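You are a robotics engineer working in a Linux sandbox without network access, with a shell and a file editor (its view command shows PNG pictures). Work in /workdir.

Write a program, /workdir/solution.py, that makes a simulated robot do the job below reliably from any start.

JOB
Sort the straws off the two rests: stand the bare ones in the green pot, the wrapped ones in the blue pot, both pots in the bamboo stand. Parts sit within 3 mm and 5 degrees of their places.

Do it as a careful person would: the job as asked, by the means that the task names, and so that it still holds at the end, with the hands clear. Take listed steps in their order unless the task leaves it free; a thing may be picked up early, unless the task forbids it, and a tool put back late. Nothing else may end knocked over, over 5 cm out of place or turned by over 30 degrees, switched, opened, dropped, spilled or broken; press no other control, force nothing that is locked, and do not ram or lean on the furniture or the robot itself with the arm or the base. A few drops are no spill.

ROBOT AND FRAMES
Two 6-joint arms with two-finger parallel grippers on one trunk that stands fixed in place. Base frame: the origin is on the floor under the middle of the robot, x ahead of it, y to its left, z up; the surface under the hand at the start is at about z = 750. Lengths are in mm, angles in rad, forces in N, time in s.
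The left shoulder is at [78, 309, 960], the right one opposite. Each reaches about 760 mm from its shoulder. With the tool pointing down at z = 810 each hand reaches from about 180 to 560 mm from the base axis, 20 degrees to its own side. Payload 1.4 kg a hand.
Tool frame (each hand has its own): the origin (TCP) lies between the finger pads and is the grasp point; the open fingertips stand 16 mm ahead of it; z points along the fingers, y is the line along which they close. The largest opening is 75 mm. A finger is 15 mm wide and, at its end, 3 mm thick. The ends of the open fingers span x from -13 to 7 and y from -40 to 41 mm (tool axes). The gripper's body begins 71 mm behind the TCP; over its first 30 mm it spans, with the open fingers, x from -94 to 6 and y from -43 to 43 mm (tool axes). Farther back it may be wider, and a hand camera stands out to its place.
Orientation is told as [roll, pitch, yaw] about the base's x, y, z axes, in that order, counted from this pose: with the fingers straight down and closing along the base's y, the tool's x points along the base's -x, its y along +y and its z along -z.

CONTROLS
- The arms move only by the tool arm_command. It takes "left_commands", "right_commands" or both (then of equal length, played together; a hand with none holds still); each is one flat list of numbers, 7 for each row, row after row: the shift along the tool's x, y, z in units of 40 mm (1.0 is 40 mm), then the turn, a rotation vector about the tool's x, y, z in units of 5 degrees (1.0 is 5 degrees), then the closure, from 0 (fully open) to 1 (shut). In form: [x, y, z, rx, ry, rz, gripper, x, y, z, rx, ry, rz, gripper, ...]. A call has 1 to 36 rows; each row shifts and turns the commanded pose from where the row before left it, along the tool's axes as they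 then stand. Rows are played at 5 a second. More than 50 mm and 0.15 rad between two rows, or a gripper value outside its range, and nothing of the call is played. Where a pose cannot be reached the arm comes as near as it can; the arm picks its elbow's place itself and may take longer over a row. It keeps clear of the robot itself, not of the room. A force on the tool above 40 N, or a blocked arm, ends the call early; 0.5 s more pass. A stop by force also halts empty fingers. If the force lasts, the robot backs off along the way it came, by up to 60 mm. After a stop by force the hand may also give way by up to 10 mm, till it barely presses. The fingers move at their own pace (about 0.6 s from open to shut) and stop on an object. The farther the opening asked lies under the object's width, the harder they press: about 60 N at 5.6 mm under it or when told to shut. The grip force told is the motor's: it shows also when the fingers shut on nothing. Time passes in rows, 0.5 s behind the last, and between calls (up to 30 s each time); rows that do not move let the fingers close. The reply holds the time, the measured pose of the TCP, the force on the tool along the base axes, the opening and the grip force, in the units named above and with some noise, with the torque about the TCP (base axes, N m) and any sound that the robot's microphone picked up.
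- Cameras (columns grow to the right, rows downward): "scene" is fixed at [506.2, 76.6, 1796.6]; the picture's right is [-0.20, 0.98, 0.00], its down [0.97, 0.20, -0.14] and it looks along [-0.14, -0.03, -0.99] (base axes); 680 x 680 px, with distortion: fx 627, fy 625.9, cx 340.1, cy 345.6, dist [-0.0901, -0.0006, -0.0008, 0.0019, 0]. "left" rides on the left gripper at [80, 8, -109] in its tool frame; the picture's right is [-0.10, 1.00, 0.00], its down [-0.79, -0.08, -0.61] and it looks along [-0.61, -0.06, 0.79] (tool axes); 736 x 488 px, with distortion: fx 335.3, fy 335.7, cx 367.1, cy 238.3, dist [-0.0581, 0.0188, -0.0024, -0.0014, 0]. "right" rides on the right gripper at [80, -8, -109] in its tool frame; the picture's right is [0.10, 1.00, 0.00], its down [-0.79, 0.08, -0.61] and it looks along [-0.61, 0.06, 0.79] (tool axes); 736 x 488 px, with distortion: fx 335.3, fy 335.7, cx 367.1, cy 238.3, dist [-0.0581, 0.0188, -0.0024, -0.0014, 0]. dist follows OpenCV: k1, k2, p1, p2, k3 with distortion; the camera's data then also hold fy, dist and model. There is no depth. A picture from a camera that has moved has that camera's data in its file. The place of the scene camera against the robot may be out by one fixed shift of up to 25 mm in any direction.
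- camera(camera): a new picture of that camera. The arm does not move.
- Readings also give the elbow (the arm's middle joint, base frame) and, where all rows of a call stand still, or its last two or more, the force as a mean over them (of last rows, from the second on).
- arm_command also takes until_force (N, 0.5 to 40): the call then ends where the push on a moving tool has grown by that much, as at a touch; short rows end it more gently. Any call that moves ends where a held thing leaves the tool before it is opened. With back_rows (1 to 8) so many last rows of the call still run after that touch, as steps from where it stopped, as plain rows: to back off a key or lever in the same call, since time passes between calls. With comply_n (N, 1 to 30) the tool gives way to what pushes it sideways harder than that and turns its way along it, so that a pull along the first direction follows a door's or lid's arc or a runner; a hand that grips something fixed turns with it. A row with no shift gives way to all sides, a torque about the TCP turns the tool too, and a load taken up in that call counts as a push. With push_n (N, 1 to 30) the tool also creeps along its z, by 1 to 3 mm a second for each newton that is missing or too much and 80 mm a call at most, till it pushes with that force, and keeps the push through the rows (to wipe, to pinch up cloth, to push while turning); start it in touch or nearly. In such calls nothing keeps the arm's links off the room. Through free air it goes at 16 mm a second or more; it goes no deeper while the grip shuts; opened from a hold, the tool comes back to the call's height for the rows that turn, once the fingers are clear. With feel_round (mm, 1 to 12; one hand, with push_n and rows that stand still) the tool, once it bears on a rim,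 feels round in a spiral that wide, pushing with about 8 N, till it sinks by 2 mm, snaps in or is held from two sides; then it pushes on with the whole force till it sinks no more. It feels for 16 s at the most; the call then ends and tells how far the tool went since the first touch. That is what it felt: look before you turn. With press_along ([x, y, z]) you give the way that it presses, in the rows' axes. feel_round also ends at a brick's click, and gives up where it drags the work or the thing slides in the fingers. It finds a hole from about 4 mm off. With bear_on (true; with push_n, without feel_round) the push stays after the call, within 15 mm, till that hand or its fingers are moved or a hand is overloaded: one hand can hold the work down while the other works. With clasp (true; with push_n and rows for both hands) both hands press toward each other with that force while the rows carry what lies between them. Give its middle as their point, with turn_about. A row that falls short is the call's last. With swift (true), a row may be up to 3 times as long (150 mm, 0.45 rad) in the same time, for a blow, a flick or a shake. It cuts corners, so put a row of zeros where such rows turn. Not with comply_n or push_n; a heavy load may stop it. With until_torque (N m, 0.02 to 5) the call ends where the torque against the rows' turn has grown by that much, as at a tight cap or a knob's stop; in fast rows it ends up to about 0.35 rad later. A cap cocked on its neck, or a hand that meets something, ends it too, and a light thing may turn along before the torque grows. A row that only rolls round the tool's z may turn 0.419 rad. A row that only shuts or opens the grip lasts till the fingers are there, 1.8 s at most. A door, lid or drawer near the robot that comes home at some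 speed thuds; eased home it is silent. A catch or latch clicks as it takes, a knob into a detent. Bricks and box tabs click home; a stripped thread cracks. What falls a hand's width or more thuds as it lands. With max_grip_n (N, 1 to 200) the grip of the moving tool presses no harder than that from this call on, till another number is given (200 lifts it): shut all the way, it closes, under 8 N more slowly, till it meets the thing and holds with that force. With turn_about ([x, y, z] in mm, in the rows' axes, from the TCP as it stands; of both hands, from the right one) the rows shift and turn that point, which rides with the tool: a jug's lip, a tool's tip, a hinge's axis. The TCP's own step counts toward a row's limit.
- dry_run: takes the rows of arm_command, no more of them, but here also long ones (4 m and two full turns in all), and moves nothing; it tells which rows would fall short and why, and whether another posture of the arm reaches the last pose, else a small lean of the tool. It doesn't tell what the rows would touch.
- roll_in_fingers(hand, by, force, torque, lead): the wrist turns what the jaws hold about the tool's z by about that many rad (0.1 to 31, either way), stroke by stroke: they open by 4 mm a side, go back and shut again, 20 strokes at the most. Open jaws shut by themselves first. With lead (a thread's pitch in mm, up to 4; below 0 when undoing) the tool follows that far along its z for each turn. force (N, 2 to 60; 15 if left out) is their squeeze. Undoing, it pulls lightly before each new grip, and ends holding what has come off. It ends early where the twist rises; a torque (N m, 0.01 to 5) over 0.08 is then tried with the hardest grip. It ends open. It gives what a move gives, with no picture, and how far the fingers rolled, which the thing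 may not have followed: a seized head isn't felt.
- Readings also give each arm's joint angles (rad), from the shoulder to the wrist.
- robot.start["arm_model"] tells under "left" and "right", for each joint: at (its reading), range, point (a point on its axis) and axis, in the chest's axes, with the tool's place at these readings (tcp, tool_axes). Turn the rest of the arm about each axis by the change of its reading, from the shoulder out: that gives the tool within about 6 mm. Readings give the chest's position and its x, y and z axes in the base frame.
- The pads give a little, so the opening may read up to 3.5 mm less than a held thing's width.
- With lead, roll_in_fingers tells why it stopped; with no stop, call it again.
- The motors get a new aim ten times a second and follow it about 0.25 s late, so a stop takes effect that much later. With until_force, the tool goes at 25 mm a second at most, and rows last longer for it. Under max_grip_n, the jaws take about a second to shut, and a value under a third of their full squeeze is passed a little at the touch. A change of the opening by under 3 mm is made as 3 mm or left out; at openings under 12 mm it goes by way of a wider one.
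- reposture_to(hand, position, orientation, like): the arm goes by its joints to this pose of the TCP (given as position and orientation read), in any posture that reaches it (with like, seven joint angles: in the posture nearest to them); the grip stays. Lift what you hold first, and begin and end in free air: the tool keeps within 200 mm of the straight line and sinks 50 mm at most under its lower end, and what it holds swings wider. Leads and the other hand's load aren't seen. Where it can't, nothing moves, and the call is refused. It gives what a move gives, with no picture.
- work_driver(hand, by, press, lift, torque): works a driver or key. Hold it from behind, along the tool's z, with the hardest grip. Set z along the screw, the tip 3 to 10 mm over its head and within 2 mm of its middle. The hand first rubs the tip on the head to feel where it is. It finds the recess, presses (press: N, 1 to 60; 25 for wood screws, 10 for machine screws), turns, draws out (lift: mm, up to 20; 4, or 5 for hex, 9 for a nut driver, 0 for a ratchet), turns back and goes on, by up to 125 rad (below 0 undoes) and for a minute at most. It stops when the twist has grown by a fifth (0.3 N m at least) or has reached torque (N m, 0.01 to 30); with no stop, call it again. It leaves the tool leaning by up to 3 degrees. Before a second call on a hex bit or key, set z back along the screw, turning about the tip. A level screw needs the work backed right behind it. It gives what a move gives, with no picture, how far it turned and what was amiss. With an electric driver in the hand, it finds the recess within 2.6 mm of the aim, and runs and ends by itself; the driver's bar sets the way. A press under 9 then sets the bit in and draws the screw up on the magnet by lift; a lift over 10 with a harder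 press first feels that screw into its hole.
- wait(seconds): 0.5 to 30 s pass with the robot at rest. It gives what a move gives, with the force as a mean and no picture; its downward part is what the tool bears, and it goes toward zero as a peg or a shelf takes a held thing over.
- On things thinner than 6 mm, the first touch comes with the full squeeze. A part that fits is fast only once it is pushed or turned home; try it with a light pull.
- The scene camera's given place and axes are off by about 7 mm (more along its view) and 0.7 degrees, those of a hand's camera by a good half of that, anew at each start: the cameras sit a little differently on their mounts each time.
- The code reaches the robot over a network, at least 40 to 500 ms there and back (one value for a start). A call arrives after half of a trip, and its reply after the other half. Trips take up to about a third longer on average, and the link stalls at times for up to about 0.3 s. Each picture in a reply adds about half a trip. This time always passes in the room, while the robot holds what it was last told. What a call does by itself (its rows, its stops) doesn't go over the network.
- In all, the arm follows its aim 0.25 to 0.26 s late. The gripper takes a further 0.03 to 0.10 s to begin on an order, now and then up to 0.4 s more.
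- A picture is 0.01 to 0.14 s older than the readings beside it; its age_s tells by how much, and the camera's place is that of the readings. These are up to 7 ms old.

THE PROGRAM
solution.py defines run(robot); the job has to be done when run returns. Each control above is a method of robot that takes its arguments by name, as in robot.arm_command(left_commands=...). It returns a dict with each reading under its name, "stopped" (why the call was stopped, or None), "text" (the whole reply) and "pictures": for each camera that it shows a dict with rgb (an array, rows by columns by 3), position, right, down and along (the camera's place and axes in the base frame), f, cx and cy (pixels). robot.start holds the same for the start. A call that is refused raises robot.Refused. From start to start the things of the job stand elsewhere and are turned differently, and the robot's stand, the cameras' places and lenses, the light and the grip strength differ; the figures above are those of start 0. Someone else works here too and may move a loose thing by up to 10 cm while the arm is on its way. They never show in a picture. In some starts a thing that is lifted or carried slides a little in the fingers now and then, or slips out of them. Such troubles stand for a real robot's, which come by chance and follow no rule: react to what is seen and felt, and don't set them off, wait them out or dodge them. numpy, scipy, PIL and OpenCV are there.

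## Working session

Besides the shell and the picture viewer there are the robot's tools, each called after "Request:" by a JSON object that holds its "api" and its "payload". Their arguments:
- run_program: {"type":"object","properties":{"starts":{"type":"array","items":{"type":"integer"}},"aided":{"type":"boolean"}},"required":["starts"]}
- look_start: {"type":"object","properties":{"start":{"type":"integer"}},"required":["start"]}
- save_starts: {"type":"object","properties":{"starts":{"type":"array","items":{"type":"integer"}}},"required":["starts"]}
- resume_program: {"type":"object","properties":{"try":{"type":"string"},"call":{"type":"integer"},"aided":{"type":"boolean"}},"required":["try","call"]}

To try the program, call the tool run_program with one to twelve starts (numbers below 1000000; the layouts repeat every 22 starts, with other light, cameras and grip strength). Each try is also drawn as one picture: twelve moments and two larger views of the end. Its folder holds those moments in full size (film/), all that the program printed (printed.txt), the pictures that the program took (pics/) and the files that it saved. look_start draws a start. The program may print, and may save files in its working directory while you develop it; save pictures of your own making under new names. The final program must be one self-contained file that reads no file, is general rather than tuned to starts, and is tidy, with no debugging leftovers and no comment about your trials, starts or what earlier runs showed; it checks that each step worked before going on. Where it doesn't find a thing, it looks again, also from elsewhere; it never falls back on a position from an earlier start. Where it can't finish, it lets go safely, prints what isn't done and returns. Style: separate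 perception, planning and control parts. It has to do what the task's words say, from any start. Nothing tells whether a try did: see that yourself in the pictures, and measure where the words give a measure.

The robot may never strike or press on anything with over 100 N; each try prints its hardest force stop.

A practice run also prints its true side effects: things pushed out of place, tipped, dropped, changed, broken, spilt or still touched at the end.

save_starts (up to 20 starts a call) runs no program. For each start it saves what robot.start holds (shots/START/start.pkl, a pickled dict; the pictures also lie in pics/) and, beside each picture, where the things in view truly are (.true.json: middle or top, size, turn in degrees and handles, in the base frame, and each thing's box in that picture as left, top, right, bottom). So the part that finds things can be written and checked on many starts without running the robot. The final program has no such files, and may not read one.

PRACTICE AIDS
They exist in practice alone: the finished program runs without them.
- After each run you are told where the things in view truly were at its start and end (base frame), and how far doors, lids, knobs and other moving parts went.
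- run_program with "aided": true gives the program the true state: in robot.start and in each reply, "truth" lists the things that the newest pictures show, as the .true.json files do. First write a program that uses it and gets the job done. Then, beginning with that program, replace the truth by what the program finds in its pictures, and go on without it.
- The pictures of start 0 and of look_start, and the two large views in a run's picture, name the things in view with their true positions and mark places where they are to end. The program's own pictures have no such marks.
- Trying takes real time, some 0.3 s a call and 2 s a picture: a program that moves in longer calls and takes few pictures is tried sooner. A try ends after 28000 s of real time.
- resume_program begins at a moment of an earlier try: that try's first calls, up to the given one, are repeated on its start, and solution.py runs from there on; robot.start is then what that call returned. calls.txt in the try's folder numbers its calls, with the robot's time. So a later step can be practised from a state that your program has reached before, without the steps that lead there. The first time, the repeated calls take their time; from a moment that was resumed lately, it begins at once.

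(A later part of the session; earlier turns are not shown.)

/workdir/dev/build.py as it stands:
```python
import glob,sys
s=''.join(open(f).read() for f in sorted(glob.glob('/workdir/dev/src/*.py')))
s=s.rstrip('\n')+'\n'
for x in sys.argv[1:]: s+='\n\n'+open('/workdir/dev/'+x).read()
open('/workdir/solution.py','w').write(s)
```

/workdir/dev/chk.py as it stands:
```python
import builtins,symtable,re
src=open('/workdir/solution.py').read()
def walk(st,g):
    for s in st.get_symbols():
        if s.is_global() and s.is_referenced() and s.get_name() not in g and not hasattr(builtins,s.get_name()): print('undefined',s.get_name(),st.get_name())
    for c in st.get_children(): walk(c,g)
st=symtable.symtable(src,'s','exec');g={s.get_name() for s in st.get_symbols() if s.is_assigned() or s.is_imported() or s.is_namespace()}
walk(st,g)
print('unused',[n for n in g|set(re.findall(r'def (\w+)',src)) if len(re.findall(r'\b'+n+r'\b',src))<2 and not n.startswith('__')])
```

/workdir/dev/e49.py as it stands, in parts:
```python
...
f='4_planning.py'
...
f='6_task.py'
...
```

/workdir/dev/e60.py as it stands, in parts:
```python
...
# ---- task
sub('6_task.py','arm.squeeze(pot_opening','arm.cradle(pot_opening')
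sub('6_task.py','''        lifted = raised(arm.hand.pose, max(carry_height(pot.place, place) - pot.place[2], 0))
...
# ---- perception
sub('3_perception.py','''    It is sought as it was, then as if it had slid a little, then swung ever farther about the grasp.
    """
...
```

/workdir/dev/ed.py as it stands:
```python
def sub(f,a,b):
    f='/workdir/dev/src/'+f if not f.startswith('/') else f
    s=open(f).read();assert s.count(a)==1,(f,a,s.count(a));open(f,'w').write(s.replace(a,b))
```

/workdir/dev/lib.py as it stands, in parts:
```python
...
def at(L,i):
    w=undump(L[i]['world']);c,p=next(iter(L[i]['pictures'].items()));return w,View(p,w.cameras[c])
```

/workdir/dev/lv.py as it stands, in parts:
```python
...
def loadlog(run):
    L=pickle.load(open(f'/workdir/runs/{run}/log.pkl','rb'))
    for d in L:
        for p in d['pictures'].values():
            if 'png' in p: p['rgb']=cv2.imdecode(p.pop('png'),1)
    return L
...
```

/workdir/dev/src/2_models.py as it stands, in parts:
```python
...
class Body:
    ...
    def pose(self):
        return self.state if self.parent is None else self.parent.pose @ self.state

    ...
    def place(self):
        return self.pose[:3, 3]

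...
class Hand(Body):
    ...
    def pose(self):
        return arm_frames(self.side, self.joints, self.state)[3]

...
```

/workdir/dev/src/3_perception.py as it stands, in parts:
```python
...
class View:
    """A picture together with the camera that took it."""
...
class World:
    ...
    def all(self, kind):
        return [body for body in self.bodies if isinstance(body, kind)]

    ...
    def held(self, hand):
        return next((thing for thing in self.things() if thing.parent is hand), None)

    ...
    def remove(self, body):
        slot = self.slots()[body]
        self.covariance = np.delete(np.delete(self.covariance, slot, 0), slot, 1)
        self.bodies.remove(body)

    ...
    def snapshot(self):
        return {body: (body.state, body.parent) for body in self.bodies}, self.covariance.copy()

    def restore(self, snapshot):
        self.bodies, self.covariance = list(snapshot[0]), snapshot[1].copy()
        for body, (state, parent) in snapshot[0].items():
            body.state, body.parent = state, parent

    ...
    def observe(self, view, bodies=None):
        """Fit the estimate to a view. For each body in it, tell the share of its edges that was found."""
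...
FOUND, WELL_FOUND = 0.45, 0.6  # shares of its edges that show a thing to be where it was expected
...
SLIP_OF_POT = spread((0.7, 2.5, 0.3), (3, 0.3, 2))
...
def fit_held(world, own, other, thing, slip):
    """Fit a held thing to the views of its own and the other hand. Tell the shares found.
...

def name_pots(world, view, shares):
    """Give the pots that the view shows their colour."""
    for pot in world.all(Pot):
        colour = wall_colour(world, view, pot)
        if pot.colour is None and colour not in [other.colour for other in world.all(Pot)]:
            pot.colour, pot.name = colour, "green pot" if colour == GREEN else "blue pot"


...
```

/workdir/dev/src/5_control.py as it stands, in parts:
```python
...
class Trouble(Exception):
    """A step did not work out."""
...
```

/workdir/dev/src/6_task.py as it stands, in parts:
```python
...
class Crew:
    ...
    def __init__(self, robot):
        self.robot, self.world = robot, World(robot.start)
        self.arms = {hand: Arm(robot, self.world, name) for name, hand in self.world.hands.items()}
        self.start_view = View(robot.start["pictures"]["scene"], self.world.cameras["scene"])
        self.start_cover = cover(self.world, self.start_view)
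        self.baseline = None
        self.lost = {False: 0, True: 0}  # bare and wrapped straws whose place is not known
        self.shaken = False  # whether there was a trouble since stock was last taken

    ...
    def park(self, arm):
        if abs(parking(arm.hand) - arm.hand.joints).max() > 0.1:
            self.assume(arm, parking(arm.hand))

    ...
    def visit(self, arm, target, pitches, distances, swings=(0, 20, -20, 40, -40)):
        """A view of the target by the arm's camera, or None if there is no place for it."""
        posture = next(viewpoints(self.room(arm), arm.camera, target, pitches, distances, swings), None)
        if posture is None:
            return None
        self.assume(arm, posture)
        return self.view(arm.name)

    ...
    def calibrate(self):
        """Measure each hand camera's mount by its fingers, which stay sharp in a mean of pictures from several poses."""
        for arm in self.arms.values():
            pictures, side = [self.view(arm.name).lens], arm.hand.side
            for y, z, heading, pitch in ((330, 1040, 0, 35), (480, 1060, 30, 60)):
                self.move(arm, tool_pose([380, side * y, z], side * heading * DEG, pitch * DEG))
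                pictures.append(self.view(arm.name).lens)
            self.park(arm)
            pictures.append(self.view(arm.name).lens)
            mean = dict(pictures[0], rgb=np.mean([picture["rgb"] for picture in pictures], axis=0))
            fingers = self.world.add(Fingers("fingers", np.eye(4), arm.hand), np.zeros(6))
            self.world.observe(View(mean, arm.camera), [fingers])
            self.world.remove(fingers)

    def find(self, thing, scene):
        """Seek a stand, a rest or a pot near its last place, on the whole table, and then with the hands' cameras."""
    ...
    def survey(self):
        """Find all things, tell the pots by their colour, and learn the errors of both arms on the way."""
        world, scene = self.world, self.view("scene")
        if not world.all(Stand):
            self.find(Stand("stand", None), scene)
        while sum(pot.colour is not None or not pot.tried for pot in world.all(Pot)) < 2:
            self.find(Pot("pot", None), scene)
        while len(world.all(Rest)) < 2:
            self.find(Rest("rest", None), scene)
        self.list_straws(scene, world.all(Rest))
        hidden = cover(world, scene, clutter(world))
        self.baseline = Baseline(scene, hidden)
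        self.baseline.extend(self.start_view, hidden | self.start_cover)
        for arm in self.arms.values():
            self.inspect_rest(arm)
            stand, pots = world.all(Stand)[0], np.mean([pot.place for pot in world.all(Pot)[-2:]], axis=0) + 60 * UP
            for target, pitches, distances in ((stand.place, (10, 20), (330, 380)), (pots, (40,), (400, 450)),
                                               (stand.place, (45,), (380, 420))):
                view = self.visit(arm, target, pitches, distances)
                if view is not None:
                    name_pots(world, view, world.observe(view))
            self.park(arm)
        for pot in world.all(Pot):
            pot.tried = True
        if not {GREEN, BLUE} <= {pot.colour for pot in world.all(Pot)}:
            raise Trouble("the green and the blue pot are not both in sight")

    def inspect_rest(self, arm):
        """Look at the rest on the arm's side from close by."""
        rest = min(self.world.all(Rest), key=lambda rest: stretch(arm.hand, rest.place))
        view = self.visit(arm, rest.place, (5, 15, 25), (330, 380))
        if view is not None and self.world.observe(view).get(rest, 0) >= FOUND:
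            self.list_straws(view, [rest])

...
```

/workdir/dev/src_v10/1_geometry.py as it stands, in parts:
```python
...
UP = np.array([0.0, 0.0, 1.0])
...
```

```bash
cd /workdir/dev; cat > e62.py <<'E'
from ed import *
sub('3_perception.py','def name_pots(world, view, shares):','def name_pots(world, view):')
sub('6_task.py','''            self.inspect_rest(arm)
            stand, pots = world.all(Stand)[0], np.mean([pot.place for pot in world.all(Pot)[-2:]], axis=0) + 60 * UP
            for target, pitches, distances in ((stand.place, (10, 20), (330, 380)), (pots, (40,), (400, 450)),
                                               (stand.place, (45,), (380, 420))):
                view = self.visit(arm, target, pitches, distances)
                if view is not None:
                    name_pots(world, view, world.observe(view))
            self.park(arm)
''','''            if not self.look_round(arm):
                world.restore(self.blank)
                self.baseline = None
                raise Trouble(f"the {arm.name} camera does not agree with the scene camera")
''')
sub('6_task.py','''    def inspect_rest(self, arm):''','''    def look_round(self, arm):
        """Look at a rest, the stand and the pots with one hand. Tell whether the stand showed where it should."""
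        world, shares = self.world, []
        self.inspect_rest(arm)
        stand, pots = world.all(Stand)[0], np.mean([pot.place for pot in world.all(Pot)[-2:]], axis=0) + 60 * UP
        for target, pitches, distances in ((stand.place, (10, 20), (330, 380)), (pots, (40,), (400, 450)),
                                           (stand.place, (45,), (380, 420))):
            view = self.visit(arm, target, pitches, distances)
            if view is not None:
                shares.append(world.observe(view).get(stand, 1))
                name_pots(world, view)
        self.park(arm)
        return np.median(shares or [1]) > WELL_FOUND

    def inspect_rest(self, arm):''')
sub('6_task.py','''        self.baseline = None
        self.lost =''','''        self.blank, self.baseline = self.world.snapshot(), None  # the blank estimate knows no things yet
        self.lost =''')
sub('6_task.py','''            self.world.remove(fingers)
''','''            self.world.remove(fingers)
        self.blank = self.world.snapshot()
''')
E
python e62.py; python build.py; python chk.py; cat > t72.py <<'E'
from lib import *
for run in sys.argv[1:]:
    L=loadlog(run);out=[]
    for i in range(len(L)-1):
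        if 'world' in L[i] and 'world' in L[i+1] and {*L[i]['pictures'],*L[i+1]['pictures']}=={'left','right'}:
            w,own=at(L,i);pot=w.held(own.camera.parent)
            if not isinstance(pot,Pot): continue
            c,p=next(iter(L[i+1]['pictures'].items()));other=View(p,w.cameras[c])
            P=pot.pose.copy();t=time.process_time();sh=fit_held(w,own,other,pot,SLIP_OF_POT)
            out.append('%d:%.2f(%.0f,%.0f,%.1fs)'%(i,sh.get(pot,-1),np.hypot(*(pot.place-P[:3,3])[:2]),pot.place[2]-P[2,3],time.process_time()-t))
    print(run,*out,flush=True)
L=loadlog('058_start4016');w,v=at(L,15);print(w.observe(v,[]),w.observe(v))
E
export OMP_NUM_THREADS=1; (timeout 500 python t72.py 058_start40{17,18,19,21,22,23} > o1.txt 2>&1 &) ; timeout 500 python t72.py 058_start40{16,24,25,32,36} 052_start40{04,05} > o2.txt 2>&1; sleep 3; cat o1.txt o2.txt
```

```text
unused ['run']
058_start4017 48:0.98(1,-1,0.4s) 54:1.00(0,1,0.4s) 57:1.00(3,-0,0.4s) 364:0.78(2,-1,2.0s) 367:0.80(1,0,0.3s) 370:0.80(0,1,0.3s) 373:0.81(1,0,0.3s) 403:0.93(1,0,0.3s) 407:0.93(1,2,0.3s) 411:0.88(1,-1,0.3s) 415:0.86(1,1,2.0s)
058_start4018 308:0.80(2,-1,2.0s) 315:0.80(2,2,2.0s) 321:0.72(1,1,2.0s) 325:0.76(1,0,2.0s) 354:0.82(4,1,1.9s) 361:0.92(1,1,0.3s) 365:0.86(1,0,1.9s) 369:0.96(1,1,0.2s)
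058_start4019 305:0.81(1,-1,0.3s) 310:0.83(0,1,0.3s) 314:0.83(1,1,0.3s) 319:0.76(2,0,2.1s) 351:1.00(2,0,0.3s) 356:0.83(0,0,0.3s) 359:0.88(2,1,0.3s) 362:0.81(1,-0,2.1s)
058_start4021 376:0.97(2,-0,0.3s) 380:1.00(1,-0,0.3s) 383:1.00(0,0,0.3s) 386:0.91(1,1,0.3s) 411:0.83(0,-2,0.3s) 416:0.81(0,0,2.0s) 420:0.80(1,0,2.0s) 423:0.83(1,1,2.1s)
058_start4022 50:1.00(2,0,0.4s) 57:0.79(2,-1,3.0s) 61:1.00(1,0,0.4s) 89:0.94(3,-1,0.4s) 96:0.97(1,1,0.4s) 99:0.94(1,0,0.4s) 428:0.81(0,-1,0.3s) 432:0.85(1,0,0.3s) 437:0.85(0,0,0.3s) 442:0.77(0,1,2.0s) 477:0.79(2,-0,2.1s) 484:0.89(0,-0,0.3s) 487:0.88(1,1,0.3s) 490:1.00(1,-0,0.2s)
058_start4023 311:0.81(3,-0,2.2s) 317:0.89(1,0,0.3s) 321:0.91(0,1,0.3s) 326:0.82(1,0,0.3s) 354:0.80(1,-0,1.8s) 358:0.80(1,0,0.2s) 362:0.81(1,-0,0.2s) 365:0.67(1,0,2.0s)
{} {}
058_start4016 310:0.89(2,-1,0.3s) 315:0.93(2,0,0.3s) 318:0.92(1,0,0.3s) 321:0.88(1,1,0.3s) 352:0.49(10,-25,5.2s) 357:0.45(0,-0,4.9s) 450:0.86(8,-20,2.2s) 455:0.85(1,0,1.9s) 462:0.82(1,1,2.4s) 466:0.80(3,1,1.9s)
058_start4024 50:1.00(1,-2,0.4s) 57:1.00(0,-0,0.4s) 60:0.98(1,1,0.4s) 329:0.77(1,-1,2.1s) 333:0.77(0,0,2.1s) 336:0.85(1,1,0.3s) 339:0.83(0,1,0.3s) 372:0.87(1,1,0.3s) 375:0.85(1,-0,0.3s) 378:0.76(1,0,2.0s) 381:0.78(1,1,2.1s)
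058_start4025 314:0.84(0,-0,2.4s) 320:0.88(0,1,0.3s) 326:0.85(1,1,0.3s) 329:0.87(1,0,0.3s) 360:0.93(5,1,0.3s) 366:0.91(2,1,0.3s) 370:0.88(0,0,0.3s) 373:0.90(0,0,0.3s)
058_start4032 51:1.00(1,-1,0.4s) 57:1.00(0,-0,0.4s) 60:1.00(0,0,0.4s) 81:1.00(2,-2,0.6s) 85:1.00(0,0,0.6s) 89:1.00(2,-0,0.4s) 429:0.72(4,-0,2.2s) 433:0.76(0,1,2.2s) 436:0.87(1,0,0.3s) 439:0.74(0,0,2.2s) 476:0.81(1,-0,0.3s) 483:0.89(1,1,0.3s) 487:0.89(1,-1,0.3s) 491:0.88(1,1,0.3s)
058_start4036 53:1.00(2,-0,0.4s) 57:1.00(1,-1,0.4s) 60:1.00(0,1,0.4s) 444:0.76(0,2,1.9s) 448:0.87(0,1,0.3s) 451:0.89(0,0,0.3s) 455:0.86(1,-0,0.3s) 489:0.94(5,1,0.3s) 494:0.83(1,0,2.0s) 497:0.88(1,1,0.3s) 500:0.88(1,-0,1.9s)
052_start4004 306:0.80(1,0,2.0s) 309:0.80(1,-0,1.9s) 312:0.82(0,0,0.3s) 315:0.81(1,-0,0.3s) 354:0.93(1,1,0.3s) 360:0.90(1,0,0.3s) 367:0.87(2,1,1.9s) 370:0.85(0,-0,1.9s)
052_start4005 337:1.00(2,1,0.9s) 341:0.84(1,0,0.3s) 345:0.79(1,-0,0.3s) 350:0.91(0,1,0.3s) 384:0.85(1,0,0.3s) 387:0.87(1,0,0.3s) 390:0.69(1,-0,2.0s) 394:0.61(1,1,1.9s)
{} {}
```

```bash
cd /workdir/dev; ls; wc -l src/*.py; python build.py harness.py; python chk.py; ls /workdir | tail -20
```

```text
audit.py
ba.py
base.py
build.py
chk.py
e.py
e1.py
e10.py
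e11.py
e12.py
e13.py
e14.py
e2.py
e3.py
e4.py
e40.py
e41.py
e42.py
e43.py
e44.py
e45.py
e46.py
e47.py
e48.py
e49.py
e5.py
e50.py
e51.py
e52.py
e53.py
e54.py
e6.py
e60.py
e61.py
e62.py
e7.py
e8.py
e9.py
ed.py
em.py
em2.py
ff.py
final_candidate.py
fz.py
g1.py
g2.py
g3.py
g4.py
g5.py
g6.py
g7.py
g8.py
geo.py
h_inj.py
h_jam.py
h_res.py
h_tip.py
harness.py
heads
inj1.py
kin0.py
lib.py
lv.py
mc.py
mc1.py
mkscenes.py
mkset.py
mont.py
notch.pkl
o1.txt
o2.txt
peek.py
r0.pkl
r1.pkl
r_bare.npy
r_wrapped.npy
res1.pkl
res2.pkl
s.sh
scenes.pkl
src
src_v1
src_v10
src_v2
src_v3
src_v4
src_v5
src_v6
src_v7
src_v8
src_v9
sum.sh
t1.py
t10.py
t10b.py
t11.py
t12.py
t13.py
t14.py
t15.py
t16.py
t17.py
t18.py
t19.py
t2.py
t20.py
t21.py
t22.py
t23.py
t24.py
t25.py
t26.py
t27.py
t28.py
t29.py
t3.py
t30.py
t31.py
t32.py
t33.py
t34.py
t35.py
t36.py
t37.py
t38.py
t39.py
t4.py
t40.py
t41.py
t42.py
t43.py
t44.py
t45.py
t46.py
t5.py
t6.py
t60.py
t61.py
t62.py
t63.py
t64.py
t65.py
t66.py
t67.py
t68.py
t69.py
t7.py
t70.py
t71.py
t72.py
t8.py
t9.py
trk.py
v.py
x1.py
z.py
   188 src/1_geometry.py
   286 src/2_models.py
   629 src/3_perception.py
   572 src/4_planning.py
   148 src/5_control.py
   628 src/6_task.py
  2451 total
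undefined inject run
unused ['sys']
dev
pics
runs
shots
solution.py
start0
view
```

Request:
{"api": "run_program", "payload": {"starts": [5016,5017,5018,5019,5020,5021,5022,5023,5024,5025,5026]}}

```text
start 5016: the program ran to its end; ended at 845 s after 398 calls; force stops 0; side effects: none; picture: runs/066_start5016/film.png
truly, at the start (base frame, mm): green paper pot middle [578.0, -66.0, 824.0], turned 13.0 degrees; bare straw middle [428.0, 243.0, 771.0], turned -88.0 degrees; bare straw middle [418.0, 336.0, 771.0], turned -88.0 degrees; bare straw middle [465.0, -221.0, 771.0], turned -101.0 degrees; bare straw middle [447.0, -312.0, 771.0], turned -101.0 degrees; bare straw middle [420.0, 181.0, 772.0], turned -88.0 degrees; bare straw middle [469.0, -253.0, 771.0], turned -101.0 degrees; bare straw middle [413.0, 273.0, 771.0], turned -88.0 degrees; blue paper pot middle [633.0, 70.0, 824.0], turned -74.0 degrees; sleeved straw middle [425.0, 305.0, 772.0], turned -88.0 degrees; sleeved straw middle [456.0, -346.0, 772.0], turned -101.0 degrees; sleeved straw middle [422.0, 212.0, 772.0], turned -88.0 degrees; sleeved straw middle [486.0, -194.0, 772.0], turned -101.0 degrees; sleeved straw middle [463.0, -284.0, 772.0], turned -101.0 degrees; straw rest middle [421.0, 258.0, 761.0], turned -88.0 degrees; straw rest middle [463.0, -268.0, 761.0], turned -101.0 degrees
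truly, at the end (base frame, mm): green paper pot middle [444.0, -44.0, 832.0], turned -2.0 degrees; bare straw middle [427.0, -59.0, 859.0], turned -133.0 degrees; bare straw middle [462.0, -62.0, 861.0], turned -139.0 degrees; bare straw middle [448.0, -43.0, 862.0], turned -75.0 degrees; bare straw middle [456.0, -30.0, 857.0], turned -98.0 degrees; bare straw middle [455.0, -56.0, 857.0], turned -140.0 degrees; bare straw middle [444.0, -28.0, 856.0], turned -84.0 degrees; bare straw middle [450.0, -63.0, 858.0], turned -132.0 degrees; blue paper pot middle [445.0, 83.0, 832.0], turned -81.0 degrees; sleeved straw middle [463.0, 80.0, 865.0], turned -129.0 degrees; sleeved straw middle [445.0, 108.0, 870.0], turned -80.0 degrees; sleeved straw middle [464.0, 73.0, 868.0], turned -123.0 degrees; sleeved straw middle [459.0, 65.0, 867.0], turned -84.0 degrees; sleeved straw middle [454.0, 102.0, 867.0], turned -99.0 degrees; straw rest middle [421.0, 258.0, 761.0], turned -88.0 degrees; straw rest middle [463.0, -268.0, 761.0], turned -101.0 degrees
Done.

start 5017: the program ran to its end; ended at 737 s after 411 calls; force stops 0; side effects: none; picture: runs/066_start5017/film.png
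truly, at the start (base frame, mm): green paper pot middle [686.0, -57.0, 824.0], turned 60.0 degrees; bare straw middle [424.0, 193.0, 771.0], turned -89.0 degrees; bare straw middle [416.0, 286.0, 771.0], turned -89.0 degrees; bare straw middle [471.0, -308.0, 771.0], turned -75.0 degrees; bare straw middle [495.0, -397.0, 771.0], turned -75.0 degrees; bare straw middle [415.0, 131.0, 772.0], turned -89.0 degrees; bare straw middle [488.0, -335.0, 771.0], turned -75.0 degrees; bare straw middle [409.0, 224.0, 771.0], turned -89.0 degrees; blue paper pot middle [633.0, 74.0, 824.0], turned 47.0 degrees; sleeved straw middle [422.0, 255.0, 772.0], turned -89.0 degrees; sleeved straw middle [517.0, -423.0, 772.0], turned -75.0 degrees; sleeved straw middle [417.0, 162.0, 772.0], turned -89.0 degrees; sleeved straw middle [477.0, -274.0, 772.0], turned -75.0 degrees; sleeved straw middle [497.0, -365.0, 772.0], turned -75.0 degrees; bamboo stand middle [445.0, -30.0, 765.0], turned -90.0 degrees; straw rest middle [417.0, 208.0, 761.0], turned -89.0 degrees
truly, at the end (base frame, mm): green paper pot middle [444.0, -94.0, 832.0], turned 28.0 degrees; bare straw middle [462.0, -84.0, 858.0], turned -167.0 degrees; bare straw middle [461.0, -109.0, 859.0], turned -151.0 degrees; bare straw middle [444.0, -74.0, 857.0], turned -111.0 degrees; bare straw middle [456.0, -87.0, 858.0], turned -101.0 degrees; bare straw middle [457.0, -95.0, 858.0], turned -146.0 degrees; bare straw middle [453.0, -80.0, 859.0], turned -110.0 degrees; bare straw middle [465.0, -96.0, 858.0], turned -142.0 degrees; blue paper pot middle [446.0, 33.0, 832.0], turned 26.0 degrees; sleeved straw middle [467.0, 22.0, 868.0], turned -130.0 degrees; sleeved straw middle [451.0, 54.0, 867.0], turned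 -72.0 degrees; sleeved straw middle [457.0, 18.0, 865.0], turned -156.0 degrees; sleeved straw middle [471.0, 36.0, 869.0], turned -82.0 degrees; sleeved straw middle [468.0, 44.0, 870.0], turned -81.0 degrees; straw rest middle [490.0, -351.0, 761.0], turned -75.0 degrees
Done.

start 5018: the program ran to its end; ended at 807 s after 372 calls; force stops 0; side effects: none; picture: runs/066_start5018/film.png
truly, at the start (base frame, mm): green paper pot middle [569.0, -91.0, 824.0], turned 127.0 degrees; bare straw middle [412.0, 224.0, 771.0], turned -89.0 degrees; bare straw middle [405.0, 317.0, 771.0], turned -89.0 degrees; bare straw middle [485.0, -295.0, 771.0], turned -109.0 degrees; bare straw middle [454.0, -382.0, 771.0], turned -109.0 degrees; bare straw middle [402.0, 162.0, 771.0], turned -89.0 degrees; bare straw middle [484.0, -327.0, 771.0], turned -109.0 degrees; bare straw middle [398.0, 255.0, 771.0], turned -89.0 degrees; blue paper pot middle [627.0, 36.0, 824.0], turned -156.0 degrees; sleeved straw middle [411.0, 286.0, 772.0], turned -89.0 degrees; sleeved straw middle [458.0, -416.0, 772.0], turned -109.0 degrees; sleeved straw middle [405.0, 193.0, 772.0], turned -89.0 degrees; sleeved straw middle [509.0, -270.0, 772.0], turned -109.0 degrees; sleeved straw middle [474.0, -356.0, 772.0], turned -109.0 degrees; bamboo stand middle [395.0, -30.0, 765.0], turned -90.0 degrees; straw rest middle [406.0, 239.0, 761.0], turned -89.0 degrees
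truly, at the end (base frame, mm): green paper pot middle [396.0, -92.0, 832.0], turned 144.0 degrees; bare straw middle [407.0, -102.0, 859.0], turned -86.0 degrees; bare straw middle [418.0, -99.0, 860.0], turned -110.0 degrees; bare straw middle [390.0, -72.0, 858.0], turned -52.0 degrees; bare straw middle [406.0, -81.0, 857.0], turned -41.0 degrees; bare straw middle [414.0, -81.0, 858.0], turned -108.0 degrees; bare straw middle [401.0, -76.0, 861.0], turned -52.0 degrees; bare straw middle [417.0, -92.0, 859.0], turned -114.0 degrees; blue paper pot middle [394.0, 33.0, 832.0], turned 166.0 degrees; sleeved straw middle [405.0, 18.0, 866.0], turned -176.0 degrees; sleeved straw middle [418.0, 26.0, 870.0], turned -113.0 degrees; sleeved straw middle [404.0, 26.0, 871.0], turned -146.0 degrees; sleeved straw middle [411.0, 30.0, 868.0], turned -139.0 degrees; sleeved straw middle [401.0, 11.0, 867.0], turned -100.0 degrees; straw rest middle [476.0, -341.0, 761.0], turned -109.0 degrees; straw rest middle [406.0, 240.0, 761.0], turned -89.0 degrees
Done.

start 5019: the program ran to its end; ended at 780 s after 382 calls; force stops 0; side effects: none; picture: runs/066_start5019/film.png
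truly, at the start (base frame, mm): green paper pot middle [563.0, -171.0, 824.0], turned -171.0 degrees; bare straw middle [481.0, 180.0, 771.0], turned -87.0 degrees; bare straw middle [469.0, 272.0, 771.0], turned -87.0 degrees; bare straw middle [424.0, -328.0, 771.0], turned -89.0 degrees; bare straw middle [426.0, -421.0, 771.0], turned -89.0 degrees; bare straw middle [474.0, 117.0, 771.0], turned -87.0 degrees; bare straw middle [434.0, -358.0, 771.0], turned -89.0 degrees; bare straw middle [465.0, 210.0, 771.0], turned -87.0 degrees; blue paper pot middle [695.0, -21.0, 824.0], turned 58.0 degrees; sleeved straw middle [476.0, 242.0, 772.0], turned -87.0 degrees; sleeved straw middle [441.0, -451.0, 772.0], turned -89.0 degrees; sleeved straw middle [475.0, 148.0, 772.0], turned -87.0 degrees; sleeved straw middle [438.0, -296.0, 772.0], turned -89.0 degrees; sleeved straw middle [435.0, -389.0, 772.0], turned -89.0 degrees; straw rest middle [432.0, -374.0, 761.0], turned -89.0 degrees; bamboo stand middle [445.0, -80.0, 765.0], turned -90.0 degrees
truly, at the end (base frame, mm): green paper pot middle [444.0, -142.0, 832.0], turned -159.0 degrees; bare straw middle [438.0, -160.0, 858.0], turned -115.0 degrees; bare straw middle [439.0, -123.0, 857.0], turned -132.0 degrees; bare straw middle [467.0, -140.0, 860.0], turned -64.0 degrees; bare straw middle [459.0, -143.0, 858.0], turned -49.0 degrees; bare straw middle [445.0, -156.0, 856.0], turned -121.0 degrees; bare straw middle [456.0, -127.0, 857.0], turned -60.0 degrees; bare straw middle [450.0, -162.0, 859.0], turned -125.0 degrees; blue paper pot middle [445.0, -17.0, 832.0], turned 37.0 degrees; sleeved straw middle [419.0, -14.0, 870.0], turned -140.0 degrees; sleeved straw middle [437.0, -27.0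, 867.0], turned -98.0 degrees; sleeved straw middle [428.0, -28.0, 866.0], turned -125.0 degrees; sleeved straw middle [422.0, -22.0, 869.0], turned -96.0 degrees; sleeved straw middle [432.0, -21.0, 868.0], turned -80.0 degrees; straw rest middle [432.0, -374.0, 761.0], turned -89.0 degrees
Done.

start 5020: the program ran to its end; ended at 712 s after 372 calls; force stops 0; side effects: none; picture: runs/066_start5020/film.png
truly, at the start (base frame, mm): green paper pot middle [589.0, -145.0, 824.0], turned 82.0 degrees; bare straw middle [429.0, 179.0, 771.0], turned -91.0 degrees; bare straw middle [425.0, 272.0, 771.0], turned -91.0 degrees; bare straw middle [424.0, -357.0, 771.0], turned -90.0 degrees; bare straw middle [423.0, -450.0, 771.0], turned -90.0 degrees; bare straw middle [416.0, 117.0, 771.0], turned -91.0 degrees; bare straw middle [433.0, -388.0, 771.0], turned -90.0 degrees; bare straw middle [415.0, 210.0, 771.0], turned -91.0 degrees; blue paper pot middle [579.0, -26.0, 824.0], turned -92.0 degrees; sleeved straw middle [429.0, 241.0, 772.0], turned -91.0 degrees; sleeved straw middle [438.0, -481.0, 772.0], turned -90.0 degrees; sleeved straw middle [420.0, 148.0, 772.0], turned -91.0 degrees; sleeved straw middle [438.0, -326.0, 772.0], turned -90.0 degrees; sleeved straw middle [434.0, -419.0, 772.0], turned -90.0 degrees; straw rest middle [423.0, 195.0, 761.0], turned -91.0 degrees; bamboo stand middle [395.0, -80.0, 765.0], turned -90.0 degrees
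truly, at the end (base frame, mm): green paper pot middle [395.0, -143.0, 832.0], turned 102.0 degrees; bare straw middle [378.0, -137.0, 857.0], turned -99.0 degrees; bare straw middle [380.0, -161.0, 860.0], turned -115.0 degrees; bare straw middle [415.0, -146.0, 858.0], turned -53.0 degrees; bare straw middle [408.0, -135.0, 856.0], turned -57.0 degrees; bare straw middle [398.0, -167.0, 860.0], turned -114.0 degrees; bare straw middle [416.0, -138.0, 860.0], turned -52.0 degrees; bare straw middle [371.0, -147.0, 860.0], turned -103.0 degrees; blue paper pot middle [394.0, -17.0, 832.0], turned -95.0 degrees; sleeved straw middle [404.0, -36.0, 866.0], turned -128.0 degrees; sleeved straw middle [414.0, -6.0, 868.0], turned -58.0 degrees; sleeved straw middle [411.0, -13.0, 869.0], turned -126.0 degrees; sleeved straw middle [415.0, 2.0, 871.0], turned -54.0 degrees; sleeved straw middle [415.0, -20.0, 866.0], turned -59.0 degrees; straw rest middle [431.0, -403.0, 761.0], turned -90.0 degrees
Done.

start 5021: the program ran to its end; ended at 816 s after 393 calls; force stops 0; side effects: none; picture: runs/066_start5021/film.png
truly, at the start (base frame, mm): green paper pot middle [648.0, -75.0, 824.0], turned 127.0 degrees; bare straw middle [545.0, 234.0, 771.0], turned -93.0 degrees; bare straw middle [544.0, 327.0, 771.0], turned -93.0 degrees; bare straw middle [495.0, -295.0, 771.0], turned -96.0 degrees; bare straw middle [485.0, -388.0, 771.0], turned -96.0 degrees; bare straw middle [531.0, 172.0, 771.0], turned -93.0 degrees; bare straw middle [501.0, -327.0, 771.0], turned -96.0 degrees; bare straw middle [532.0, 265.0, 771.0], turned -93.0 degrees; blue paper pot middle [712.0, 56.0, 824.0], turned -99.0 degrees; sleeved straw middle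 [547.0, 296.0, 772.0], turned -93.0 degrees; sleeved straw middle [497.0, -420.0, 772.0], turned -96.0 degrees; sleeved straw middle [536.0, 203.0, 772.0], turned -93.0 degrees; sleeved straw middle [513.0, -266.0, 772.0], turned -96.0 degrees; sleeved straw middle [499.0, -358.0, 772.0], turned -96.0 degrees; straw rest middle [540.0, 249.0, 761.0], turned -93.0 degrees; straw rest middle [497.0, -342.0, 761.0], turned -96.0 degrees
truly, at the end (base frame, mm): green paper pot middle [493.0, -93.0, 832.0], turned 99.0 degrees; bare straw middle [505.0, -106.0, 857.0], turned -151.0 degrees; bare straw middle [506.0, -96.0, 858.0], turned -148.0 degrees; bare straw middle [513.0, -86.0, 859.0], turned -96.0 degrees; bare straw middle [505.0, -88.0, 858.0], turned -149.0 degrees; bare straw middle [515.0, -100.0, 860.0], turned -100.0 degrees; bare straw middle [510.0, -79.0, 858.0], turned -146.0 degrees; blue paper pot middle [495.0, 32.0, 832.0], turned -111.0 degrees; sleeved straw middle [522.0, 30.0, 870.0], turned -118.0 degrees; sleeved straw middle [471.0, 20.0, 870.0], turned -88.0 degrees; sleeved straw middle [514.0, 19.0, 868.0], turned -126.0 degrees; sleeved straw middle [466.0, 27.0, 872.0], turned -96.0 degrees; sleeved straw middle [465.0, 35.0, 872.0], turned -104.0 degrees; straw rest middle [497.0, -341.0, 761.0], turned -96.0 degrees
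Done.

start 5022: the program ran to its end; ended at 898 s after 505 calls; force stops 0; side effects: none; picture: runs/066_start5022/film.png
truly, at the start (base frame, mm): green paper pot middle [631.0, -262.0, 824.0], turned 39.0 degrees; bare straw middle [483.0, 135.0, 771.0], turned -92.0 degrees; bare straw middle [480.0, 228.0, 771.0], turned -92.0 degrees; bare straw middle [487.0, -415.0, 771.0], turned -71.0 degrees; bare straw middle [517.0, -503.0, 771.0], turned -71.0 degrees; bare straw middle [470.0, 73.0, 771.0], turned -92.0 degrees; bare straw middle [507.0, -441.0, 771.0], turned -71.0 degrees; bare straw middle [470.0, 167.0, 771.0], turned -92.0 degrees; blue paper pot middle [734.0, -100.0, 824.0], turned 34.0 degrees; sleeved straw middle [484.0, 197.0, 772.0], turned -92.0 degrees; sleeved straw middle [541.0, -527.0, 772.0], turned -71.0 degrees; sleeved straw middle [474.0, 104.0, 772.0], turned -92.0 degrees; sleeved straw middle [491.0, -380.0, 772.0], turned -71.0 degrees; sleeved straw middle [517.0, -470.0, 772.0], turned -71.0 degrees; straw rest middle [477.0, 151.0, 761.0], turned -92.0 degrees; straw rest middle [509.0, -456.0, 761.0], turned -71.0 degrees
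truly, at the end (base frame, mm): green paper pot middle [495.0, -193.0, 832.0], turned 60.0 degrees; bare straw middle [510.0, -209.0, 859.0], turned -125.0 degrees; bare straw middle [502.0, -219.0, 861.0], turned -124.0 degrees; bare straw middle [505.0, -179.0, 856.0], turned -77.0 degrees; bare straw middle [505.0, -186.0, 857.0], turned -70.0 degrees; bare straw middle [517.0, -195.0, 859.0], turned -136.0 degrees; bare straw middle [513.0, -185.0, 858.0], turned -72.0 degrees; bare straw middle [514.0, -203.0, 859.0], turned -125.0 degrees; blue paper pot middle [494.0, -68.0, 832.0], turned 29.0 degrees; sleeved straw middle [516.0, -77.0, 868.0], turned -149.0 degrees; sleeved straw middle [486.0, -89.0, 867.0], turned -115.0 degrees; sleeved straw middle [513.0, -69.0, 866.0], turned -135.0 degrees; sleeved straw middle [517.0, -62.0, 868.0], turned -83.0 degrees; sleeved straw middle [511.0, -83.0, 867.0], turned -94.0 degrees; straw rest middle [509.0, -456.0, 761.0], turned -71.0 degrees
Done.

start 5023: the program ran to its end; ended at 813 s after 445 calls; force stops 0; side effects: none; picture: runs/066_start5023/film.png
truly, at the start (base frame, mm): green paper pot middle [541.0, -33.0, 824.0], turned 179.0 degrees; bare straw middle [423.0, 230.0, 771.0], turned -92.0 degrees; bare straw middle [419.0, 323.0, 771.0], turned -92.0 degrees; bare straw middle [461.0, -229.0, 771.0], turned -87.0 degrees; bare straw middle [466.0, -322.0, 771.0], turned -87.0 degrees; bare straw middle [411.0, 168.0, 771.0], turned -92.0 degrees; bare straw middle [472.0, -259.0, 771.0], turned -87.0 degrees; bare straw middle [410.0, 261.0, 771.0], turned -92.0 degrees; blue paper pot middle [553.0, 81.0, 824.0], turned 164.0 degrees; sleeved straw middle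 [424.0, 292.0, 772.0], turned -92.0 degrees; sleeved straw middle [482.0, -352.0, 772.0], turned -87.0 degrees; sleeved straw middle [415.0, 199.0, 772.0], turned -92.0 degrees; sleeved straw middle [474.0, -197.0, 772.0], turned -87.0 degrees; sleeved straw middle [474.0, -290.0, 772.0], turned -87.0 degrees; bamboo stand middle [395.0, -30.0, 765.0], turned -90.0 degrees; straw rest middle [417.0, 245.0, 761.0], turned -92.0 degrees
truly, at the end (base frame, mm): green paper pot middle [394.0, -93.0, 832.0], turned 174.0 degrees; bare straw middle [403.0, -109.0, 857.0], turned -136.0 degrees; bare straw middle [417.0, -94.0, 858.0], turned -143.0 degrees; bare straw middle [410.0, -83.0, 858.0], turned -58.0 degrees; bare straw middle [408.0, -75.0, 860.0], turned -65.0 degrees; bare straw middle [404.0, -81.0, 859.0], turned -166.0 degrees; bare straw middle [399.0, -72.0, 858.0], turned -60.0 degrees; bare straw middle [406.0, -117.0, 861.0], turned -133.0 degrees; blue paper pot middle [394.0, 33.0, 832.0], turned 126.0 degrees; sleeved straw middle [401.0, 9.0, 870.0], turned -150.0 degrees; sleeved straw middle [415.0, 41.0, 868.0], turned -110.0 degrees; sleeved straw middle [399.0, 22.0, 868.0], turned -174.0 degrees; sleeved straw middle [414.0, 29.0, 866.0], turned -130.0 degrees; sleeved straw middle [414.0, 17.0, 870.0], turned -136.0 degrees; straw rest middle [418.0, 243.0, 761.0], turned -92.0 degrees; straw rest middle [470.0, -275.0, 761.0], turned -87.0 degrees
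Done.

start 5024: the program ran to its end; ended at 871 s after 409 calls; force stops 0; side effects: none; picture: runs/066_start5024/film.png
truly, at the start (base frame, mm): green paper pot middle [665.0, -51.0, 824.0], turned 24.0 degrees; bare straw middle [494.0, 283.0, 771.0], turned -85.0 degrees; bare straw middle [480.0, 375.0, 771.0], turned -85.0 degrees; bare straw middle [480.0, -223.0, 771.0], turned -97.0 degrees; bare straw middle [469.0, -315.0, 771.0], turned -97.0 degrees; bare straw middle [489.0, 220.0, 771.0], turned -85.0 degrees; bare straw middle [486.0, -255.0, 771.0], turned -97.0 degrees; bare straw middle [478.0, 312.0, 771.0], turned -85.0 degrees; blue paper pot middle [625.0, 118.0, 824.0], turned -59.0 degrees; sleeved straw middle [488.0, 344.0, 772.0], turned -85.0 degrees; sleeved straw middle [480.0, -348.0, 772.0], turned -97.0 degrees; sleeved straw middle [489.0, 251.0, 772.0], turned -85.0 degrees; sleeved straw middle [499.0, -194.0, 772.0], turned -97.0 degrees; sleeved straw middle [483.0, -286.0, 772.0], turned -97.0 degrees; straw rest middle [487.0, 297.0, 761.0], turned -85.0 degrees; straw rest middle [482.0, -270.0, 761.0], turned -97.0 degrees
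truly, at the end (base frame, mm): green paper pot middle [445.0, -43.0, 832.0], turned 51.0 degrees; bare straw middle [461.0, -39.0, 857.0], turned -90.0 degrees; bare straw middle [462.0, -46.0, 857.0], turned -75.0 degrees; bare straw middle [455.0, -23.0, 860.0], turned -42.0 degrees; bare straw middle [466.0, -32.0, 860.0], turned -39.0 degrees; bare straw middle [455.0, -35.0, 859.0], turned -89.0 degrees; bare straw middle [446.0, -23.0, 857.0], turned -49.0 degrees; bare straw middle [460.0, -29.0, 859.0], turned -99.0 degrees; blue paper pot middle [446.0, 83.0, 832.0], turned -76.0 degrees; sleeved straw middle [423.0, 69.0, 870.0], turned -122.0 degrees; sleeved straw middle [462.0, 70.0, 866.0], turned -62.0 degrees; sleeved straw middle [469.0, 73.0, 869.0], turned -128.0 degrees; sleeved straw middle [450.0, 76.0, 872.0], turned -71.0 degrees; sleeved straw middle [450.0, 64.0, 866.0], turned -62.0 degrees; straw rest middle [482.0, -270.0, 761.0], turned -97.0 degrees
Done.

start 5025: the program ran to its end; ended at 839 s after 365 calls; force stops 0; side effects: none; picture: runs/066_start5025/film.png
truly, at the start (base frame, mm): green paper pot middle [623.0, -72.0, 824.0], turned 38.0 degrees; bare straw middle [471.0, 280.0, 771.0], turned -89.0 degrees; bare straw middle [462.0, 373.0, 771.0], turned -89.0 degrees; bare straw middle [488.0, -294.0, 771.0], turned -119.0 degrees; bare straw middle [443.0, -375.0, 771.0], turned -119.0 degrees; bare straw middle [462.0, 218.0, 771.0], turned -89.0 degrees; bare straw middle [482.0, -326.0, 771.0], turned -119.0 degrees; bare straw middle [456.0, 311.0, 771.0], turned -89.0 degrees; blue paper pot middle [683.0, 71.0, 824.0], turned 164.0 degrees; sleeved straw middle [468.0, 342.0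, 772.0], turned -89.0 degrees; sleeved straw middle [441.0, -410.0, 772.0], turned -119.0 degrees; sleeved straw middle [464.0, 249.0, 772.0], turned -89.0 degrees; sleeved straw middle [516.0, -274.0, 772.0], turned -119.0 degrees; sleeved straw middle [467.0, -353.0, 772.0], turned -119.0 degrees; straw rest middle [464.0, 296.0, 761.0], turned -89.0 degrees; straw rest middle [472.0, -338.0, 761.0], turned -119.0 degrees
truly, at the end (base frame, mm): green paper pot middle [444.0, -92.0, 832.0], turned 35.0 degrees; bare straw middle [457.0, -101.0, 856.0], turned -128.0 degrees; bare straw middle [455.0, -110.0, 859.0], turned -127.0 degrees; bare straw middle [462.0, -82.0, 859.0], turned -80.0 degrees; bare straw middle [468.0, -86.0, 860.0], turned -79.0 degrees; bare straw middle [450.0, -106.0, 859.0], turned -126.0 degrees; bare straw middle [452.0, -73.0, 857.0], turned -77.0 degrees; bare straw middle [449.0, -114.0, 859.0], turned -123.0 degrees; blue paper pot middle [444.0, 33.0, 832.0], turned 131.0 degrees; sleeved straw middle [447.0, 14.0, 866.0], turned -135.0 degrees; sleeved straw middle [429.0, 57.0, 870.0], turned -114.0 degrees; sleeved straw middle [464.0, 19.0, 869.0], turned -132.0 degrees; sleeved straw middle [454.0, 17.0, 865.0], turned -103.0 degrees; sleeved straw middle [415.0, 33.0, 871.0], turned -107.0 degrees; straw rest middle [472.0, -338.0, 761.0], turned -119.0 degrees; straw rest middle [464.0, 296.0, 761.0], turned -89.0 degrees
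Done.

start 5026: the program ran to its end; ended at 1456 s after 709 calls; force stops 0; side effects: none; picture: runs/066_start5026/film.png
truly, at the start (base frame, mm): green paper pot middle [630.0, -97.0, 824.0], turned -33.0 degrees; bare straw middle [541.0, 179.0, 771.0], turned -90.0 degrees; bare straw middle [535.0, 272.0, 771.0], turned -90.0 degrees; bare straw middle [557.0, -276.0, 771.0], turned -94.0 degrees; bare straw middle [551.0, -369.0, 771.0], turned -94.0 degrees; bare straw middle [531.0, 117.0, 771.0], turned -90.0 degrees; bare straw middle [565.0, -308.0, 771.0], turned -94.0 degrees; bare straw middle [527.0, 210.0, 771.0], turned -90.0 degrees; blue paper pot middle [726.0, 36.0, 824.0], turned -158.0 degrees; sleeved straw middle [541.0, 241.0, 772.0], turned -90.0 degrees; sleeved straw middle [564.0, -401.0, 772.0], turned -94.0 degrees; sleeved straw middle [534.0, 148.0, 772.0], turned -90.0 degrees; sleeved straw middle [574.0, -246.0, 772.0], turned -94.0 degrees; sleeved straw middle [564.0, -339.0, 772.0], turned -94.0 degrees; straw rest middle [535.0, 195.0, 761.0], turned -90.0 degrees
truly, at the end (base frame, mm): green paper pot middle [496.0, -143.0, 832.0], turned -39.0 degrees; bare straw middle [492.0, -166.0, 859.0], turned -133.0 degrees; bare straw middle [498.0, -148.0, 859.0], turned -76.0 degrees; bare straw middle [502.0, -123.0, 859.0], turned -119.0 degrees; bare straw middle [516.0, -137.0, 859.0], turned -52.0 degrees; bare straw middle [491.0, -158.0, 856.0], turned 142.0 degrees; bare straw middle [515.0, -130.0, 859.0], turned -69.0 degrees; bare straw middle [503.0, -164.0, 860.0], turned -112.0 degrees; blue paper pot middle [494.0, -18.0, 832.0], turned -139.0 degrees; sleeved straw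 middle [487.0, -41.0, 868.0], turned -99.0 degrees; sleeved straw middle [512.0, -14.0, 865.0], turned -53.0 degrees; sleeved straw middle [469.0, -5.0, 871.0], turned -94.0 degrees; sleeved straw middle [503.0, 7.0, 871.0], turned -54.0 degrees; sleeved straw middle [511.0, -3.0, 867.0], turned -74.0 degrees
Trouble: the blue pot is not where it was
Trouble: a wrapped straw cannot be grasped
Trouble: a wrapped straw is out of reach
Trouble: a wrapped straw is out of reach
Trouble: a wrapped straw is out of reach
Trouble: a wrapped straw is out of reach
Done.
```

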